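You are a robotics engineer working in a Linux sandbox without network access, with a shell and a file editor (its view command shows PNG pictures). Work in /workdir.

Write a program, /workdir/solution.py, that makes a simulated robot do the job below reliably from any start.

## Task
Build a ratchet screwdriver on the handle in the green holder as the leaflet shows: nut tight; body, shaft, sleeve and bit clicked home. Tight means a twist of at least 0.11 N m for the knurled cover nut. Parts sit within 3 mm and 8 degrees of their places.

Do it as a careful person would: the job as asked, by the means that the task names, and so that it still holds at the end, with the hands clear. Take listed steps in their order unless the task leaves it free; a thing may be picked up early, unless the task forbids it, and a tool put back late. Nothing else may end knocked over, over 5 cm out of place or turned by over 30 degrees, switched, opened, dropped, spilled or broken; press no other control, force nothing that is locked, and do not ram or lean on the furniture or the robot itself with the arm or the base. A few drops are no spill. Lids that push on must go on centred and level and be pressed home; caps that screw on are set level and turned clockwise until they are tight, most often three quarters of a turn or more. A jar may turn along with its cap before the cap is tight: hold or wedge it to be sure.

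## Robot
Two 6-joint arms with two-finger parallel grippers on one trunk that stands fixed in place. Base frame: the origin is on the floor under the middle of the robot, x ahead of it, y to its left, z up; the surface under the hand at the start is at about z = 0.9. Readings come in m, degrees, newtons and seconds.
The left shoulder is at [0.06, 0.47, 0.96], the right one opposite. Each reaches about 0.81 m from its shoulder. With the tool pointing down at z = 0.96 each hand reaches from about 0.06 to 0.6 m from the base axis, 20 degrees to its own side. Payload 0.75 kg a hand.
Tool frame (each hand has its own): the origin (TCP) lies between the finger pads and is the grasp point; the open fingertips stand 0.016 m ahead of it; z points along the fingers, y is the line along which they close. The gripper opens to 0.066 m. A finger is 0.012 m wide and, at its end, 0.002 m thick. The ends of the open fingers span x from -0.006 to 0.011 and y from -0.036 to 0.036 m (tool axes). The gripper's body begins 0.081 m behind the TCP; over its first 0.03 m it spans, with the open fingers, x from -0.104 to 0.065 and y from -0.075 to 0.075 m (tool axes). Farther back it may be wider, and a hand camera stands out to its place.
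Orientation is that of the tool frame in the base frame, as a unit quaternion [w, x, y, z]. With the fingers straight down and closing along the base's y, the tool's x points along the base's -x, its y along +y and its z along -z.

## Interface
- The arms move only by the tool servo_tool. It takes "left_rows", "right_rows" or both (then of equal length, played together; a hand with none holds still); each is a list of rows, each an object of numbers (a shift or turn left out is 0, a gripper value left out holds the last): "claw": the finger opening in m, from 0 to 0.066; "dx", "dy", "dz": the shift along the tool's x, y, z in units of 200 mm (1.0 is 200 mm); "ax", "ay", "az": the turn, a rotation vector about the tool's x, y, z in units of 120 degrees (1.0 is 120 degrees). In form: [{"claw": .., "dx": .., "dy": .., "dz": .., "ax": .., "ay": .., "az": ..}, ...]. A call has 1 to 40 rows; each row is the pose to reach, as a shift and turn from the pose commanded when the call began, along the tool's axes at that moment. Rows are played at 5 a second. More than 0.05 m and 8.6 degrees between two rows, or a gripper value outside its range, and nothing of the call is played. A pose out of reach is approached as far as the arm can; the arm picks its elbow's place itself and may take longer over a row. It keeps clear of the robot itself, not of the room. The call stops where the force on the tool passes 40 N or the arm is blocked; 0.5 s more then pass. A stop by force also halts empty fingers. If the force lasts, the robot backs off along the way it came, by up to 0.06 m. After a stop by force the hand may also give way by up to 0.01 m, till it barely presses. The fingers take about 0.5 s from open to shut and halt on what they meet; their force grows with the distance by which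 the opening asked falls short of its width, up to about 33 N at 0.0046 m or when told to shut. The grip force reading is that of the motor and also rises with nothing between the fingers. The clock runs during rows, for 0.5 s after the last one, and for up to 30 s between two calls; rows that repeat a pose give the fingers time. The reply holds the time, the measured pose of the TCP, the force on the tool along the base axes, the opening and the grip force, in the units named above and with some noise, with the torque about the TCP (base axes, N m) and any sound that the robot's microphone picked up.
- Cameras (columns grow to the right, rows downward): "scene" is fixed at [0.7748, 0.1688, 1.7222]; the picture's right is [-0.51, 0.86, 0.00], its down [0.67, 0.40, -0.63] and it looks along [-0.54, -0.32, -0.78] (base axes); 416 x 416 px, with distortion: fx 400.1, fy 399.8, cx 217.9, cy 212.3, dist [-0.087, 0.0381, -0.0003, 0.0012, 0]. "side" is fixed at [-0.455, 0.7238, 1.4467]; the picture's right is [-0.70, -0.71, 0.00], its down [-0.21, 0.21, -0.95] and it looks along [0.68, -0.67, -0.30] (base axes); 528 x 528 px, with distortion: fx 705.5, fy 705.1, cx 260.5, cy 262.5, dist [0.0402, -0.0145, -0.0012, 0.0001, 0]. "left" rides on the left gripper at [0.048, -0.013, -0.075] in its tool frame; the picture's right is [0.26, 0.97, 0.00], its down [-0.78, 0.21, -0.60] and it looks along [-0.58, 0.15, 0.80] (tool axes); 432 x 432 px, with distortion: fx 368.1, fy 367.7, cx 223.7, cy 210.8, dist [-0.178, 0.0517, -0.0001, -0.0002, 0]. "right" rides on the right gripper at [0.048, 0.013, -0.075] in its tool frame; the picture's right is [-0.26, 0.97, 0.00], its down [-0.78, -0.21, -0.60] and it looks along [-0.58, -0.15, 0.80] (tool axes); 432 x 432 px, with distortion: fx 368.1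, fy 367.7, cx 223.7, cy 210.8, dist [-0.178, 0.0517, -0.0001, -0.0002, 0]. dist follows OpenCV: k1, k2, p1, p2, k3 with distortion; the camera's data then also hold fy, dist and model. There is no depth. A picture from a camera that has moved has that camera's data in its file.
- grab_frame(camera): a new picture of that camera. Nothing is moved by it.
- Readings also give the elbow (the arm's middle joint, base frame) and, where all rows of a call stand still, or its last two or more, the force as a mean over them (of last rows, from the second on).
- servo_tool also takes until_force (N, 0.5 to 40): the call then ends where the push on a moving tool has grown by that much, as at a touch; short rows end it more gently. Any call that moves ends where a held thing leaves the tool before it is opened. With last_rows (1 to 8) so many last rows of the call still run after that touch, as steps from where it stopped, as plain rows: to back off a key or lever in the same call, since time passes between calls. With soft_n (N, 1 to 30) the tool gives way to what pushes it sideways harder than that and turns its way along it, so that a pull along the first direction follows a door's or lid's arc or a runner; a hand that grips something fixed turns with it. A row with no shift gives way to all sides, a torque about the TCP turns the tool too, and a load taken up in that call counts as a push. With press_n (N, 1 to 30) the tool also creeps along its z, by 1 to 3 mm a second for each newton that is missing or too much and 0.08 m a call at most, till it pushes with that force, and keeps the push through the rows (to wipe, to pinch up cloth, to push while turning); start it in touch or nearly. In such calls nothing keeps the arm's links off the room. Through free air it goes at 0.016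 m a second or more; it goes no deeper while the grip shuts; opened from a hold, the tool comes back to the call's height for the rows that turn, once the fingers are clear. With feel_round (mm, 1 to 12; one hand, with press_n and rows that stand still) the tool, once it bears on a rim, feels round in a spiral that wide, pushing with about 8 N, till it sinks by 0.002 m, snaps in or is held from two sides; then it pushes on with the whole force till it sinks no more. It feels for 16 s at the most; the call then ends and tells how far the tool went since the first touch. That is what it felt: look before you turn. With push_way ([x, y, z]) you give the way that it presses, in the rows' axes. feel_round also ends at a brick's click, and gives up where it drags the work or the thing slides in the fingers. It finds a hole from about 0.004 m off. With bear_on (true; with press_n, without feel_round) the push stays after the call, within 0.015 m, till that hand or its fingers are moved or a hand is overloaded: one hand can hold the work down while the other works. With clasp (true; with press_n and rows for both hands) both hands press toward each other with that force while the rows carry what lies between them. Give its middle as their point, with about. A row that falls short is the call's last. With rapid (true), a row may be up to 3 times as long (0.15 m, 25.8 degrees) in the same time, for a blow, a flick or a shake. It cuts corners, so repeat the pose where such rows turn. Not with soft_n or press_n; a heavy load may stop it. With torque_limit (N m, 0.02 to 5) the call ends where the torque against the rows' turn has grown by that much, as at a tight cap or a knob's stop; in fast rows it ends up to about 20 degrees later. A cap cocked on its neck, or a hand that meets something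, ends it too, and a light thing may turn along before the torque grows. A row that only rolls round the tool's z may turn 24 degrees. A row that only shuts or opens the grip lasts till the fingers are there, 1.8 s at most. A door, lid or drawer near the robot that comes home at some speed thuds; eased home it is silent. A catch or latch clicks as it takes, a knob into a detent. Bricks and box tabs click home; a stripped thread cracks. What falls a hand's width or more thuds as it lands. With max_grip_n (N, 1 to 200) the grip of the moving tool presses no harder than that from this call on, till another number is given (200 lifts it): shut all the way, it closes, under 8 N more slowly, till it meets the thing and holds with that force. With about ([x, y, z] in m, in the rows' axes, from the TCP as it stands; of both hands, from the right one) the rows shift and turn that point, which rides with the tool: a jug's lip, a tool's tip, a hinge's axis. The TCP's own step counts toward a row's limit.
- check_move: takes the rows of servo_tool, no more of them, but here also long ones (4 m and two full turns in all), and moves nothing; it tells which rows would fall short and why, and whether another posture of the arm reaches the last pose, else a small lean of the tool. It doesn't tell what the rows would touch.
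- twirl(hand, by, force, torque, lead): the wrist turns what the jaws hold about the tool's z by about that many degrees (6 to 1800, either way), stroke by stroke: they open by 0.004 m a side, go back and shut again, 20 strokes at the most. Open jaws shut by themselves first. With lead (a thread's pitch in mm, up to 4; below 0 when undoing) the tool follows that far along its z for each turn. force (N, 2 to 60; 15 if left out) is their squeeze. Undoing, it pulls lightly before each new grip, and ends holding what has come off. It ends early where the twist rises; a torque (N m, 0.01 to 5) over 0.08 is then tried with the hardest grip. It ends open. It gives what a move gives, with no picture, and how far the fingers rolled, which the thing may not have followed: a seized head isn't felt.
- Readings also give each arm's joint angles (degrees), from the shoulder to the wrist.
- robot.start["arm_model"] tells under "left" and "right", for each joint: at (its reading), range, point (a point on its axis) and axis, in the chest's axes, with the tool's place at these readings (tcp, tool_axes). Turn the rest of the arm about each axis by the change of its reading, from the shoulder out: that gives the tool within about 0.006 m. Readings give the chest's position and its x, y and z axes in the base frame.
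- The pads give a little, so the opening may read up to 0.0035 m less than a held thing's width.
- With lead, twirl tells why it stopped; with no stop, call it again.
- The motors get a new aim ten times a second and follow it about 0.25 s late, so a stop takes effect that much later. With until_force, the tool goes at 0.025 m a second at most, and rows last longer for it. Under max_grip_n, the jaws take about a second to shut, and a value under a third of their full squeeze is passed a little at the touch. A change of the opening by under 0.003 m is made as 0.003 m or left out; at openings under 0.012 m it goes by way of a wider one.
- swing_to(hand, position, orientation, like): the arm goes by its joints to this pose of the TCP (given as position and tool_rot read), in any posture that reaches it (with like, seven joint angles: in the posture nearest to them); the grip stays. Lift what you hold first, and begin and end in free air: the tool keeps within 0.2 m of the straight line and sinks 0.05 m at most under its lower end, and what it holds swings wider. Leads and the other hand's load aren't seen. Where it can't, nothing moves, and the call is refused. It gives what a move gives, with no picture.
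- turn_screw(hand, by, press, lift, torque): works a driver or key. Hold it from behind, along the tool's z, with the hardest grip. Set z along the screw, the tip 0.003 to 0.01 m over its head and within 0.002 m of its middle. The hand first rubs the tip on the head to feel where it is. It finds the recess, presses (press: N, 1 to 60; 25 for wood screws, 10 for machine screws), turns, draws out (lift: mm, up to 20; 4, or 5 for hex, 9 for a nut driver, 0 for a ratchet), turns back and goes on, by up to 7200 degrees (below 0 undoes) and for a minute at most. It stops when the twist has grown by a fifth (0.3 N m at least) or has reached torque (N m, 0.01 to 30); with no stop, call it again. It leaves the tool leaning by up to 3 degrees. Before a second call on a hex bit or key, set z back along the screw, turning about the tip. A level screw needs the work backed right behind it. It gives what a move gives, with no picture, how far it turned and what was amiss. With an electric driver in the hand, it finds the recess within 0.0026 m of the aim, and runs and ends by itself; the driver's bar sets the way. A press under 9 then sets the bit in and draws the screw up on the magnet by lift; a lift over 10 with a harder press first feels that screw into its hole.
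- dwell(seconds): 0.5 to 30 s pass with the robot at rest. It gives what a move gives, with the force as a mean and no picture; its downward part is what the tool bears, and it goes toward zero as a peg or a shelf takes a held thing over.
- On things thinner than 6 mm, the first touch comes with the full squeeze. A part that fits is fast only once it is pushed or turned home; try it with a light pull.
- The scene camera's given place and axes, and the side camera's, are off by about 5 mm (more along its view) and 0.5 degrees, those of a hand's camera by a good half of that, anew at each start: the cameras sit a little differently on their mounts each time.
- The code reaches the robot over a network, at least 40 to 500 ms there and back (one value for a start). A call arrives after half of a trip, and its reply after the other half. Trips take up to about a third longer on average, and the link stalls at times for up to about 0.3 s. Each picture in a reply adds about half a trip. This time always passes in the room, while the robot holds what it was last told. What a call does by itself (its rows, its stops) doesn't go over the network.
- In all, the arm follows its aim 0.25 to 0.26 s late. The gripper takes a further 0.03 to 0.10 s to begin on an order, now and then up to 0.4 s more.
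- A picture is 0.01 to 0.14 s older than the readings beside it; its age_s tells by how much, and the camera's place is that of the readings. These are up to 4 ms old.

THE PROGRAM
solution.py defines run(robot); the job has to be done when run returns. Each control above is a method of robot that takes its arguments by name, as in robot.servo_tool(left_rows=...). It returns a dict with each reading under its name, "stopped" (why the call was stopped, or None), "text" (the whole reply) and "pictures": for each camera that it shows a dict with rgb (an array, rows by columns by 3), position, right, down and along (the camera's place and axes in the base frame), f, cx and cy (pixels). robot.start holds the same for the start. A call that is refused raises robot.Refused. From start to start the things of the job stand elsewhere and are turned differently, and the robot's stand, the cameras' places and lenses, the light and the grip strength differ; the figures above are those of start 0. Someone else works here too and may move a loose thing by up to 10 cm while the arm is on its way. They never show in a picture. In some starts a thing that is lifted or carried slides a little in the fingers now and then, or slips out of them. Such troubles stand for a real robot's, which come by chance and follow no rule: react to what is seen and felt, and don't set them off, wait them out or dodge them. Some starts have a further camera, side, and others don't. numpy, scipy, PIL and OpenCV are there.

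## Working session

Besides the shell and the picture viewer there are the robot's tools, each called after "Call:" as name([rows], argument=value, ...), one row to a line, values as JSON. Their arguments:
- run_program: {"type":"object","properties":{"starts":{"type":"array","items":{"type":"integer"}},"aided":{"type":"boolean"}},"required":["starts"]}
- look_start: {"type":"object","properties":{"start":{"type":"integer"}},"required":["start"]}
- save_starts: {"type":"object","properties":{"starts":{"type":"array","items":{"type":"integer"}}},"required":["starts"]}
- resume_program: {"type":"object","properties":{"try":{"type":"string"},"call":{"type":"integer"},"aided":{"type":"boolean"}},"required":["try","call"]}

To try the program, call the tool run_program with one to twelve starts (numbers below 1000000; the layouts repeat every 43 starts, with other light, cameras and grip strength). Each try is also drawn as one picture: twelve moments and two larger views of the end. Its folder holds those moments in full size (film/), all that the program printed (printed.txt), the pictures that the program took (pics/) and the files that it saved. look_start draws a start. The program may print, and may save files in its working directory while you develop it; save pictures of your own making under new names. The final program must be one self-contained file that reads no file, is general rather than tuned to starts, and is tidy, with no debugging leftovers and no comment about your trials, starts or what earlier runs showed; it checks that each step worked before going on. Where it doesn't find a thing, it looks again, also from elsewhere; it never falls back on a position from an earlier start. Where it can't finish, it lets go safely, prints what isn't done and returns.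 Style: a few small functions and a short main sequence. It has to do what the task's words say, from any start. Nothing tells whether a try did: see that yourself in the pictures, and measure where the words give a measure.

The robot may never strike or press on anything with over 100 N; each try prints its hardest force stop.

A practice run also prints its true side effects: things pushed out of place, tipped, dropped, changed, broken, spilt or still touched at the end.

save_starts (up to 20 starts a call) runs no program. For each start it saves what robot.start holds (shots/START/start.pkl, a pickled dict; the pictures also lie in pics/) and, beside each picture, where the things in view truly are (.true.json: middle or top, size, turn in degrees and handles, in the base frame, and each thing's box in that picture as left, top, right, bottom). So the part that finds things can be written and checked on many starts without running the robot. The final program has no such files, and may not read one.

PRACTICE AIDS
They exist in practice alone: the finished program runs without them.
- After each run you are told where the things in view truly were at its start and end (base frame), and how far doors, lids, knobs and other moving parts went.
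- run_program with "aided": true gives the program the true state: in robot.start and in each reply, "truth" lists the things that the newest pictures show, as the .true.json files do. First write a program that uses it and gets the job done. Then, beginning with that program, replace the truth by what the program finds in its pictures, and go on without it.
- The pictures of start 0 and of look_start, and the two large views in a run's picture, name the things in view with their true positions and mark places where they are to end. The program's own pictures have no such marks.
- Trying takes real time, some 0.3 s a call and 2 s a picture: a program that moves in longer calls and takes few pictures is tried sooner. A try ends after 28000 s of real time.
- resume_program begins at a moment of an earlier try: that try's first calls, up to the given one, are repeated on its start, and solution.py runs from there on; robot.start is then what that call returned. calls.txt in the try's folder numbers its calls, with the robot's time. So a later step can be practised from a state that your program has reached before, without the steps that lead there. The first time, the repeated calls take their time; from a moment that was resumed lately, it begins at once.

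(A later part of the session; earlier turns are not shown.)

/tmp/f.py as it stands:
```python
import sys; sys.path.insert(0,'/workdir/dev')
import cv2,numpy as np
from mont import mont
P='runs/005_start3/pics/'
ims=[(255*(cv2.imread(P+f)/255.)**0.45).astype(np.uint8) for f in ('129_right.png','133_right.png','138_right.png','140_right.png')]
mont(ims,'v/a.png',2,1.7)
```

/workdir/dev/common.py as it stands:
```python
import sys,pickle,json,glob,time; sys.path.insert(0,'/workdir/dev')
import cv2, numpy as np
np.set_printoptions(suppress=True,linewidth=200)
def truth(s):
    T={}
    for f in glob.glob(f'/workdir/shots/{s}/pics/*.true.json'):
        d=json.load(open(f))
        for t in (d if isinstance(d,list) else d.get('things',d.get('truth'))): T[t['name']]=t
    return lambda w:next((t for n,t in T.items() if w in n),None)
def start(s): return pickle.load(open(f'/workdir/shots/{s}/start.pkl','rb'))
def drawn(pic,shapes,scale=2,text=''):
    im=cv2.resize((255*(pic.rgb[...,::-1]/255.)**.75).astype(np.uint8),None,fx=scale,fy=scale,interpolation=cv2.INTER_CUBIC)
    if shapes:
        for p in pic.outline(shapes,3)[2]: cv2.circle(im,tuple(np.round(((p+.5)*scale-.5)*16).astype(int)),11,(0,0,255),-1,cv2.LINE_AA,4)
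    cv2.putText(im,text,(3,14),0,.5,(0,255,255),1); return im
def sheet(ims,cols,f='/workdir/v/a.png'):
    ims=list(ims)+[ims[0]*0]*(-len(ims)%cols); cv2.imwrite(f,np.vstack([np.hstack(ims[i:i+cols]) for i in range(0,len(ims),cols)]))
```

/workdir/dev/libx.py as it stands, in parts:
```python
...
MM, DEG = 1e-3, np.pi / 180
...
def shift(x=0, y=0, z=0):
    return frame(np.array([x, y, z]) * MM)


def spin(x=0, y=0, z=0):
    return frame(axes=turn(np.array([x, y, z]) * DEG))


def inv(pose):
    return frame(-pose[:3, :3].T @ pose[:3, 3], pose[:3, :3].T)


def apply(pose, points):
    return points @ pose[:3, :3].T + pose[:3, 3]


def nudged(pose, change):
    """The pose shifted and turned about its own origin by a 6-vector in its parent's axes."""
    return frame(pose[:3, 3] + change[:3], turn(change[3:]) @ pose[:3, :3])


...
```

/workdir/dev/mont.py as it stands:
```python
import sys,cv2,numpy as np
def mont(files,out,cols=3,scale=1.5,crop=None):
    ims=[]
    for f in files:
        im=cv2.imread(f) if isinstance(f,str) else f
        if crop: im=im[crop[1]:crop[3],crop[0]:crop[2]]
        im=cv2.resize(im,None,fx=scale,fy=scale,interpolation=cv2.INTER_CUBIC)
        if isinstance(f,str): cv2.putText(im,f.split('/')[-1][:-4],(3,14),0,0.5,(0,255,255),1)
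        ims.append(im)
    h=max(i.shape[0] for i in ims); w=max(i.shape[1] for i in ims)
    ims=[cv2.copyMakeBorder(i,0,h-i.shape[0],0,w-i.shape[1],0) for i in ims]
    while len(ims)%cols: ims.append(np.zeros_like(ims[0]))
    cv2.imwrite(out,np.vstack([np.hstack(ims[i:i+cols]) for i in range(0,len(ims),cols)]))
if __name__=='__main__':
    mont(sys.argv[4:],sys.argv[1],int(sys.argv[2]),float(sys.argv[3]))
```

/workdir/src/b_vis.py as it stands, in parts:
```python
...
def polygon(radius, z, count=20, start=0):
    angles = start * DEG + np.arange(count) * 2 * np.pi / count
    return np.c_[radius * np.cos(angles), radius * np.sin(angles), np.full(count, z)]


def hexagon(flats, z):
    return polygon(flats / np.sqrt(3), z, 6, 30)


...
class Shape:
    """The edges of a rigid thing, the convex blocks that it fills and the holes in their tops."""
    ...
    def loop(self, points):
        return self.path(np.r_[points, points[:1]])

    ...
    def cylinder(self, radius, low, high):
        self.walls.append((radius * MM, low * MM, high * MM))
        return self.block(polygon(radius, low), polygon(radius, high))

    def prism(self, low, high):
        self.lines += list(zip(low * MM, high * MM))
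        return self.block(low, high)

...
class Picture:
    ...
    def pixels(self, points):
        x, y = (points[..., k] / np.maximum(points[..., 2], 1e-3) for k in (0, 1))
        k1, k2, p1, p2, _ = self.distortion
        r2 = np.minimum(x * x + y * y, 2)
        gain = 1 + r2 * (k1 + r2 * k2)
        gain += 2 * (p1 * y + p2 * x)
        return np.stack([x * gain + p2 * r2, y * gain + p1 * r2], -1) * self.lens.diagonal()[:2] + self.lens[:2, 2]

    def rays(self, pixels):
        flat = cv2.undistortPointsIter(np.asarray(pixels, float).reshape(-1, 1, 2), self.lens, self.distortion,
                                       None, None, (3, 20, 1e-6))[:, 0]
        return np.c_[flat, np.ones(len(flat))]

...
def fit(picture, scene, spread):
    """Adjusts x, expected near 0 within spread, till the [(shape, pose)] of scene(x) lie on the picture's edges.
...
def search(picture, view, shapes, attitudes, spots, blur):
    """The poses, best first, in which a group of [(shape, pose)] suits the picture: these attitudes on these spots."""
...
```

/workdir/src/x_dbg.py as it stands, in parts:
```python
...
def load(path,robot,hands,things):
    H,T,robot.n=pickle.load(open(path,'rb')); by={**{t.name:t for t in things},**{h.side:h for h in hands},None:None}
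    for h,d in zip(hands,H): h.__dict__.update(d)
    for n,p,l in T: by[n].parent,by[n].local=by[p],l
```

View /workdir/start0/pics/000_scene.png

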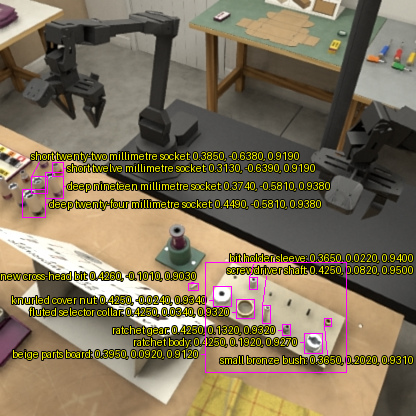

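```bash
cd /workdir; for f in e18 e19; do echo "== $f"; cat old/src1/$f.py; done 2>/dev/null | cut -c1-260; ls runs/027_start3 runs/026_start3 | head -80; cat runs/026_start3/log.txt | cut -c1-200 | head -60
```

```text
== e18
def show(R,tag):
    r=R.robot.grab_frame(camera='right')
    log(tag,(R.angles()/DEG).round(1),force(R),[(t['name'][-6:],t['centre'],t['yaw'],t['tilt']) for t in r['truth'] if 'cover' in t['name'] or 'bare' in t['name'] or 'body' in t['name']])
def run(robot):
    robot=Counted(robot)
    board,P,holder,handle,L,R,things=resumed(robot,[])
    load('/workdir/runs/023_start3/state_nut.pkl',robot,(L,R),things); robot.n=342
    p=P['nut']; grasp=inv(p.local)
    axis=lambda:handle.pose()@shift(z=107+22)
    h0=yaw(inv(axis())@p.pose())
    R.grip(48); z=0; p.put(handle,axis())
    for k in range(7):
        g=lambda a:axis()@shift(z=z)@spin(z=h0+a)@grasp
        R.move(*[g(a) for a in (-30,0,30,60)][(k==0):],step=30)
        look(R,things,.7,{p:[.3,.3,2,.7,.7,.1]},'nut_regrip'); z=(inv(axis())@p.pose())[2,3]/MM
        R.settle(g(60),TIP,.7,1.5); R.grip(0,22); show(R,'gripped')
        for a in (30,0,-30,-60):
            z-=.15
            R.move(g(a+15),g(a),step=20,learn=False); show(R,a)
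        R.grip(48)
== e19
def show(R,tag,pic):
    r=R.robot.grab_frame(camera='right') if pic else {'truth':[]}
    log(tag,((joints('right',R.aim)-R.angles()+R.sag)/DEG).round(2),'tz %.3f'%(R.read('torque')@R.reading()[:3,2]),force(R),[(t['name'][-6:],t['centre'],t['yaw'],t['tilt']) for t in r['truth'] if 'cover' in t['name'] or 'bare' in t['name']])
def run(robot):
    robot=Counted(robot)
    board,P,holder,handle,L,R,things=resumed(robot,[])
    rep=R.reply
    load('/workdir/runs/023_start3/state_nut.pkl',robot,(L,R),things); robot.n=443
    p=P['nut']; grasp=inv(p.local); h0=yaw(inv(handle.pose())@p.pose())
    R.reply=rep; R.swing(shift(z=10)@R.reading())
    axis=lambda:handle.pose()@shift(z=107+22)
    z=-3; p.put(handle,axis()@shift(z=z))
    for k in range(9):
        g=lambda a:axis()@shift(z=z)@spin(z=h0+a)@grasp
        R.move(*[g(a) for a in (-30,0,30,60)],step=30)
        look(R,things,.7,{p:[.3,.3,2,.7,.7,.1]},'nut_regrip'); z=(inv(axis())@p.pose())[2,3]/MM; log('z',z)
        R.settle(g(60),TIP,.7,1.5); R.grip(0,22); 
        for a in (30,0,-30,-60):
            z-=.15
            R.move(g(a+15),g(a),step=20,learn=False); show(R,a,a==-60)
            lag=(joints('right',R.aim)-R.angles()+R.sag)[5]/DEG
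            if lag>1: 
                show(R,'tight',True); break
        R.grip(48)
        if lag>1: break
    look(R,things,.7,{p:[.3,.3,2,.7,.7,.1]},'nut_end'); log(fmt(change(handle.pose()@shift(z=107),p.pose()))); save('tight',robot,(L,R),things)
runs/026_start3:
001gear_top.jpg
002shaft_hover.jpg
003shaft_at.jpg
004shaft_over.jpg
005shaft_near.jpg
006shaft_left.jpg
007shaft_push.jpg
008shaft_pushed.jpg
009magnet_hover.jpg
010magnet_at.jpg
011magnet_over.jpg
012magnet_near.jpg
013magnet_left.jpg
014sleeve_hover.jpg
015sleeve_at.jpg
016sleeve_over.jpg
017sleeve_near.jpg
018sleeve_left.jpg
019sleeve_push.jpg
020sleeve_pushed.jpg
calls.txt
film
film.png
log.txt
pics
printed.txt
solution.py
state_magnet.pkl
state_shaft.pkl
state_sleeve.pkl

runs/027_start3:
001bit0.jpg
002bit1.jpg
003bit2.jpg
004bit3.jpg
calls.txt
film
film.png
log.txt
pics
printed.txt
shots.pkl
solution.py
   look 1 gear_top [-0.2 -0.3 0.3 0.1 -0.2 0.1] all 0.55 gear:0.46/43 [0.1 -0.0 0.1 0.0 0.0 0.1] H [0.0 0.0 0.0 0.0 0.0 -4.0] TRUE [0.372, -0.17] y-93 t0 z[1.022, 1.053]
-3.944690776355106
shaft direct 36 [59. 33. 63.  1. 44. -2.] [ 39. -11.  99.  13.  54. -21.]
   look 2 shaft_hover [-3.4 1.2 1.7 0.4 0.7 0.0] all 0.78 shaft:0.62/70 [-0.0 -0.1 -0.0 0.1 -0.0 0.0] H [0.0 0.0 -0.0 -0.3 -0.2 -4.0] TRUE [0.392, 0.085] y-90 t0 z[0.913, 0.987]
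   look 3 shaft_at [-0.8 0.1 -0.1 0.0 0.0 0.0] all 0.74 shaft:0.67/122 [0.2 0.0 -0.0 -0.1 0.1 -0.0] H [0.0 0.0 -0.0 -0.3 -0.2 -4.0] TRUE [0.392, 0.085] y-90 t0 z[0.913, 0.987]
  grip 9.5
   look 4 shaft_over [0.2 -0.4 -0.6 -0.6 -0.1 -0.3] all 0.79 shaft:0.66/81 [0.2 0.0 -0.1 -0.0 -0.7 0.0] H [0.0 0.0 -0.0 -0.3 -0.2 -4.0] TRUE [0.372, -0.172] y-94 t1 z[1.075, 1.149]
   look 5 shaft_near [0.3 0.1 0.2 0.0 -0.0 -0.1] all 0.78 shaft:0.65/81 [-0.0 0.0 -0.1 -0.0 0.1 0.1] H [0.0 0.0 -0.0 -0.3 -0.2 -4.0] TRUE [0.374, -0.17] y-94 t1 z[1.058, 1.132]
  entered [0.3 0.9 -2.3 0.0 0.5 -0.1] [0.5, 2.0, -0.3] [-0.04, 0.01, 0.0] 0.0095 
  down [-0.2 1.1 3.1 0.2 0.1 0.0] [0.5, 0.2, -0.5] [-0.04, 0.01, 0.01] 0.0095 
   look 6 shaft_left [0.0 -0.6 -0.1 0.1 0.1 0.1] all 0.84 shaft:0.74/68 [-0.1 0.1 2.5 0.2 0.2 -0.0] H [0.0 0.0 -0.0 -0.1 -0.4 -4.0] TRUE [0.373, -0.169] y-94 t0 z[1.043, 1.117]
   look 7 shaft_push [1.3 -0.3 -1.3 0.2 -0.2 -0.1] all 0.67 shaft:0.64/91 [-0.2 -0.0 -1.1 -0.5 0.5 0.0] H [-0.0 0.1 -0.0 -0.4 -0.6 -4.0] TRUE [0.373, -0.169] y-94 t0 z[1.043, 1.117]
      press 12 [-0.04  0.14  0.11  0.13 -0.27 -0.1 ] [-0.3, -0.7, 20.9] [-0.18, 0.15, -0.05] 0.0  heard: snap
   look 8 shaft_pushed [-0.1 -0.3 -0.2 0.0 0.2 -0.1] all 0.70 shaft:0.57/82 [-0.2 0.3 0.6 0.3 0.2 -0.0] H [-0.0 0.0 0.0 -0.0 -0.5 -4.0] TRUE [0.373, -0.17] y-94 t0 z[1.041, 1.115]
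SAVED shaft call 516
magnet direct 20 [64. 35. 64. -2. 57.  5.] [ 41.  -2.  82.   6.  75. -15.]
   look 9 magnet_hover [-1.7 1.2 2.3 -0.0 -0.0 0.2] all 0.79 magnet:0.84/24 [-0.0 -0.1 -0.0 0.0 0.0 0.0] H [-0.0 0.0 0.0 -0.0 -0.5 -4.0] TRUE [0.332, 0.07] y-90 t0 z[0.921, 0.935]
   look 10 magnet_at [-0.2 0.2 -0.1 0.0 0.0 -0.1] all 0.69 magnet:0.79/32 [0.0 0.1 -0.0 0.1 0.1 0.0] H [-0.0 0.0 0.0 -0.0 -0.5 -4.0] TRUE [0.332, 0.07] y-90 t0 z[0.921, 0.935]
  grip 4.8
   look 11 magnet_over [1.6 -0.3 -1.8 -0.1 0.1 -0.1] all 0.78 magnet:0.83/5 [-0.3 -0.0 -0.2 0.0 -0.4 -0.1] H [-0.0 0.0 0.0 -0.0 -0.5 -4.0] TRUE [0.371, -0.172] y-94 t1 z[1.133, 1.147]
   look 12 magnet_near [-0.0 -0.2 -0.1 -0.0 0.0 0.1] all 0.74 magnet:0.90/5 [-0.0 -0.0 -0.0 -0.0 -0.0 0.0] H [-0.0 0.0 0.0 -0.1 -0.5 -4.0] TRUE [0.373, -0.171] y-94 t1 z[1.122, 1.136]
  entered [1.1 0.7 -2.6 -0.7 0.8 0.1] [-1.1, -1.9, -3.3] [0.14, -0.12, 0.0] 0.0048 
  down [1.1 0.7 5.6 0.7 -0.7 0.1] [1.7, 0.8, 6.0] [0.05, -0.1, 0.04] 0.0048 
   look 13 magnet_left [0.2 -0.1 -0.2 -0.0 -0.0 -0.2] all 0.72 magnet:0.47/17 [-0.3 0.2 -1.3 -0.0 -0.2 0.0] H [-0.0 0.1 0.0 -0.0 -0.5 -4.0] TRUE [0.373, -0.17] y-89 t0 z[1.106, 1.12]
SAVED magnet call 542
sleeve direct 12 [61. 33. 62. -0. 70.  1.] [ 43.   6.  68.   3.  91. -13.]
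   look 14 sleeve_hover [-1.0 0.6 2.4 0.2 0.0 0.2] all 0.73 sleeve:0.61/115 [0.0 -0.0 -0.0 -0.2 0.1 -0.1] H [-0.0 0.1 0.0 -0.1 -0.5 -4.0] TRUE [0.332, 0.025] y-90 t0 z[0.925, 0.955]
   look 15 sleeve_at [-0.5 -0.1 -0.1 -0.1 0.1 0.0] all 0.74 sleeve:0.65/139 [0.2 0.1 -0.1 0.3 -0.2 -0.1] H [-0.0 0.1 0.0 -0.1 -0.5 -4.0] TRUE [0.332, 0.025] y-90 t0 z[0.925, 0.955]
  grip 14.1
   look 16 sleeve_over [1.0 -0.4 -1.3 -0.2 -0.2 -0.3] all 0.72 sleeve:0.77/97 [-0.2 -0.1 -0.4 0.4 -0.1 -1.3] H [-0.0 0.1 0.0 -0.1 -0.5 -4.0] TRUE [0.373, -0.172] y-94 t1 z[1.134, 1.164]
   look 17 sleeve_near [-0.1 0.1 -0.4 0.1 0.0 0.0] all 0.71 sleeve:0.76/97 [0.0 0.0 -0.0 -0.0 -0.1 0.0] H [0.0 0.1 0.0 -0.1 -0.6 -4.0] TRUE [0.371, -0.171] y-95 t0 z[1.124, 1.154]
      settle 17 [-0.0 0.4 -1.5 0.6 -0.5 -0.1]
  entered [1.3 1.9 -1.8 -0.7 0.7 0.1] [2.2, 3.6, 2.7] [-0.07, 0.12, 0.02] 0.0141 
  down [0.1 0.7 3.2 0.5 -0.2 0.0] [-1.7, -1.9, -0.3] [0.15, -0.09, 0.01] 0.0141 
   look 18 sleeve_left [-0.1 -0.1 0.1 -0.0 0.0 -0.1] all 0.62 sleeve:0.42/120 [0.2 0.1 1.3 0.9 -0.4 -0.0] H [0.0 0.1 0.0 -0.0 -0.7 -4.0] TRUE [0.373, -0.17] y-95 t0 z[1.105, 1.135]
   look 19 sleeve_push [0.1 0.4 -0.2 0.0 -0.1 0.1] all 0.78 sleeve:0.80/113 [0.0 0.1 2.0 -0.5 0.4 -0.0] H [0.0 0.1 0.0 -0.2 -0.7 -4.0] TRUE [0.373, -0.17] y-95 t0 z[1.105, 1.135]
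      press 12 [-0.14  0.17 -0.02  0.28 -0.1  -0.07] [-2.4, -2.7, 13.2] [0.13, -0.1, -0.02] 0.0 
      press 18 [-0.09  0.22 -0.02  0.23  0.1  -0.13] [-2.2, -2.6, 21.5] [-0.01, 0.0, 0.02] 0.0  heard: snap
   look 20 sleeve_pushed [0.1 -0.2 -0.2 -0.1 0.0 0.1] all 0.82 sleeve:0.76/115 [0.2 -0.1 1.9 0.0 0.1 -0.1] H [0.0 -0.0 0.0 -0.3 -0.6 -4.0] TRUE [0.373, -0.17] y-94 t0 z[1.103, 1.133]
SAVED sleeve call 600
```

```bash
cd /workdir; cat > dev/bitv.py <<'E'
from common import *; from libx import *
S=pickle.load(open('/workdir/runs/027_start3/shots.pkl','rb')); ims=[]
for name,side,p,sh,mount,w in S:
    pic=Picture(p); c=pic.pixels(apply(inv(pic.pose),np.array([[.356,-.079,.903]])))[0]; print(name,c)
    ims.append(drawn(pic,None,1,name))
sheet(ims,4)
E
cd dev; cat ../src/a_geo.py ../src/b_vis.py ../src/c_mod.py > libx.py; python bitv.py
```

```text
bit0 [224.34454506 110.90450093]
bit1 [231.84298875 163.04220754]
bit2 [209.57890513  60.5260413 ]
bit3 [244.55325515 107.79116018]
```

View /workdir/v/a.png

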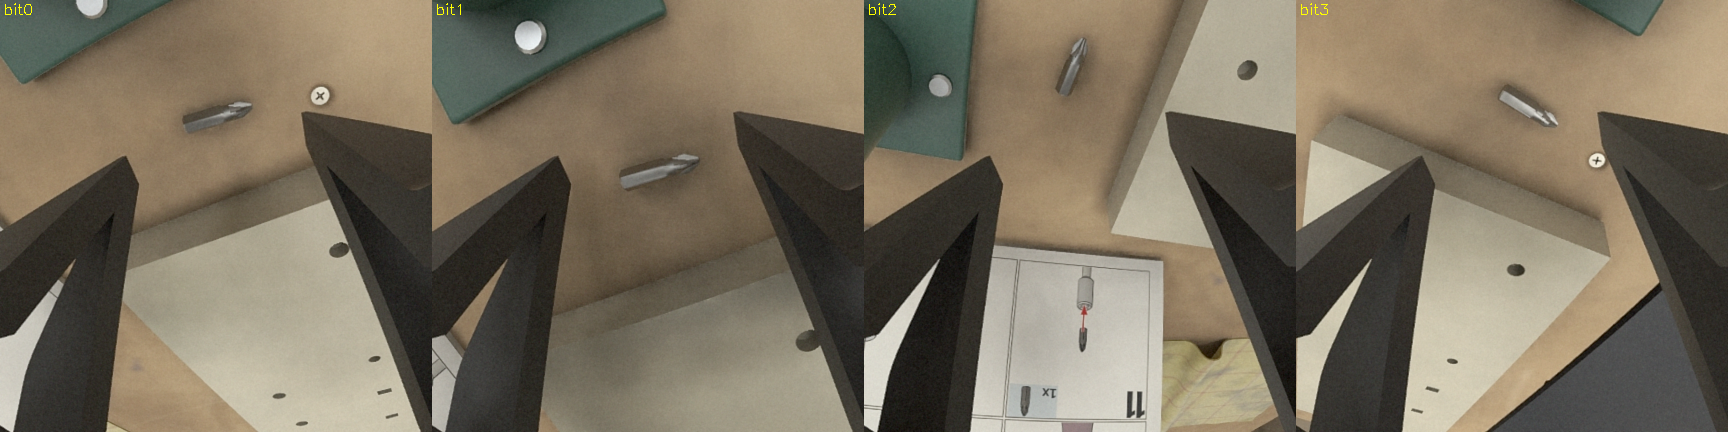

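```bash
cd /workdir/dev; cat > bitv.py <<'E'
from common import *; from libx import *
S=pickle.load(open('/workdir/runs/027_start3/shots.pkl','rb')); ims=[]; im2=[]
def bit():
    s=Shape().prism(hexagon(6.35, 0.5), hexagon(6.35, 14.5)).loop(hexagon(6.35, 0.3)).cylinder(2.9, 14.5, 20)
    s.walls+=[]
    return s.prism(polygon(2.9,20,4),polygon(0.7,25,4))
for (name,side,p,sh,mount,w),c in zip(S,((218,117),(228,171),(208,67),(232,106))):
    pic=Picture(p); view=inv(pic.pose); B=bit()
    ray=pic.pose[:3,:3]@pic.rays([c])[0]; g=pic.pose[:3,3]+ray*(.903-pic.pose[2,3])/ray[2]
    atts=[spin(z=a)@spin(y=90)@shift(z=-12.5) for a in range(0,360,10)]
    t0=time.time(); r=search(pic,view,[(B,np.eye(4))],atts,g+np.mgrid[-.01:.01:.001,-.01:.01:.001,0:.0005:.001].reshape(3,-1).T,2)
    res=[]
    for pose in r[:5]:
        f=lambda x:[(B,view@nudged(pose@shift(z=12.5),x)@shift(z=-12.5))]
        sc,x,o,m=fit(pic,f,np.array([1.5,1.5,4,2,2,6])*np.repeat([MM,DEG],3)); res.append((sc,f(x))); print(name,round(sc,2),len(o),np.arctan2(*pose[1::-1,2])/DEG,(x/np.repeat([MM,DEG],3)).round(1))
    print(time.time()-t0)
    for L,shp in ((ims,None),(im2,max(res,key=lambda r:r[0])[1])):
        im=drawn(pic,shp,4); L.append(im[c[1]*4-200:c[1]*4+200,c[0]*4-200:c[0]*4+200])
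sheet(ims+im2,4)
E
python bitv.py
```

```text
bit0 0.59 58 170.0 [ 0.8 -0.  -1.7 -1.6  0.3  2.7]
bit0 0.6 58 180.0 [ 0.7  0.8 -1.3 -1.5  0.6 -6.9]
bit0 0.35 59 -10.000000000000002 [ 0.3  1.  -2.5 -2.9 -0.9  0.8]
bit0 0.35 59 0.0 [ 0.4  0.7 -1.8 -2.7 -0.3 -8.4]
bit0 0.33 59 -19.999999999999993 [ 0.7 -0.  -1.5 -1.5  0.2  4.2]
0.7492060661315918
bit1 0.62 71 170.0 [-0.4 -0.1 -0.8 -0.4  0.   2.4]
bit1 0.62 71 180.0 [ 0.4  1.  -2.8 -0.5 -0.  -6.5]
bit1 0.3 82 0.0 [-0.3  0.5 -0.9 -0.6 -0.6  0.5]
bit1 0.56 71 -170.0 [  0.4   3.   -2.6  -0.4   0.2 -16.3]
bit1 0.37 82 -19.999999999999993 [ 0.6 -0.2 -0.8 -0.4 -0.9  3.3]
0.5984699726104736
bit2 0.73 53 170.0 [ 0.   0.2  0.3 -0.1 -0.1  2.3]
bit2 0.7 53 180.0 [ 0.   1.2  0.3  0.   0.1 -7.4]
bit2 0.43 59 0.0 [-0.1 -0.2 -0.7 -0.1  0.3 -5. ]
bit2 0.42 59 -10.000000000000002 [ 0.7 -0.2  0.9  0.3  0.7 -5. ]
bit2 0.35 59 10.0 [ 0.5  0.4 -1.3  0.2 -0.  -5.9]
0.3759889602661133
bit3 0.57 59 180.0 [-0.4  0.9 -1.2 -2.3  1.  -7.1]
bit3 0.57 59 170.0 [-0.5  0.2 -2.1 -2.5  1.2  2.6]
bit3 0.27 55 10.0 [ 0.3 -0.2  0.2 -1.3  0.  -1.5]
bit3 0.29 55 0.0 [ 1.2  0.5 -1.1 -0.6  0.1 -0.7]
bit3 0.37 59 -170.0 [ -0.4   0.9   2.2  -0.8   0.6 -10.5]
0.5243513584136963
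```

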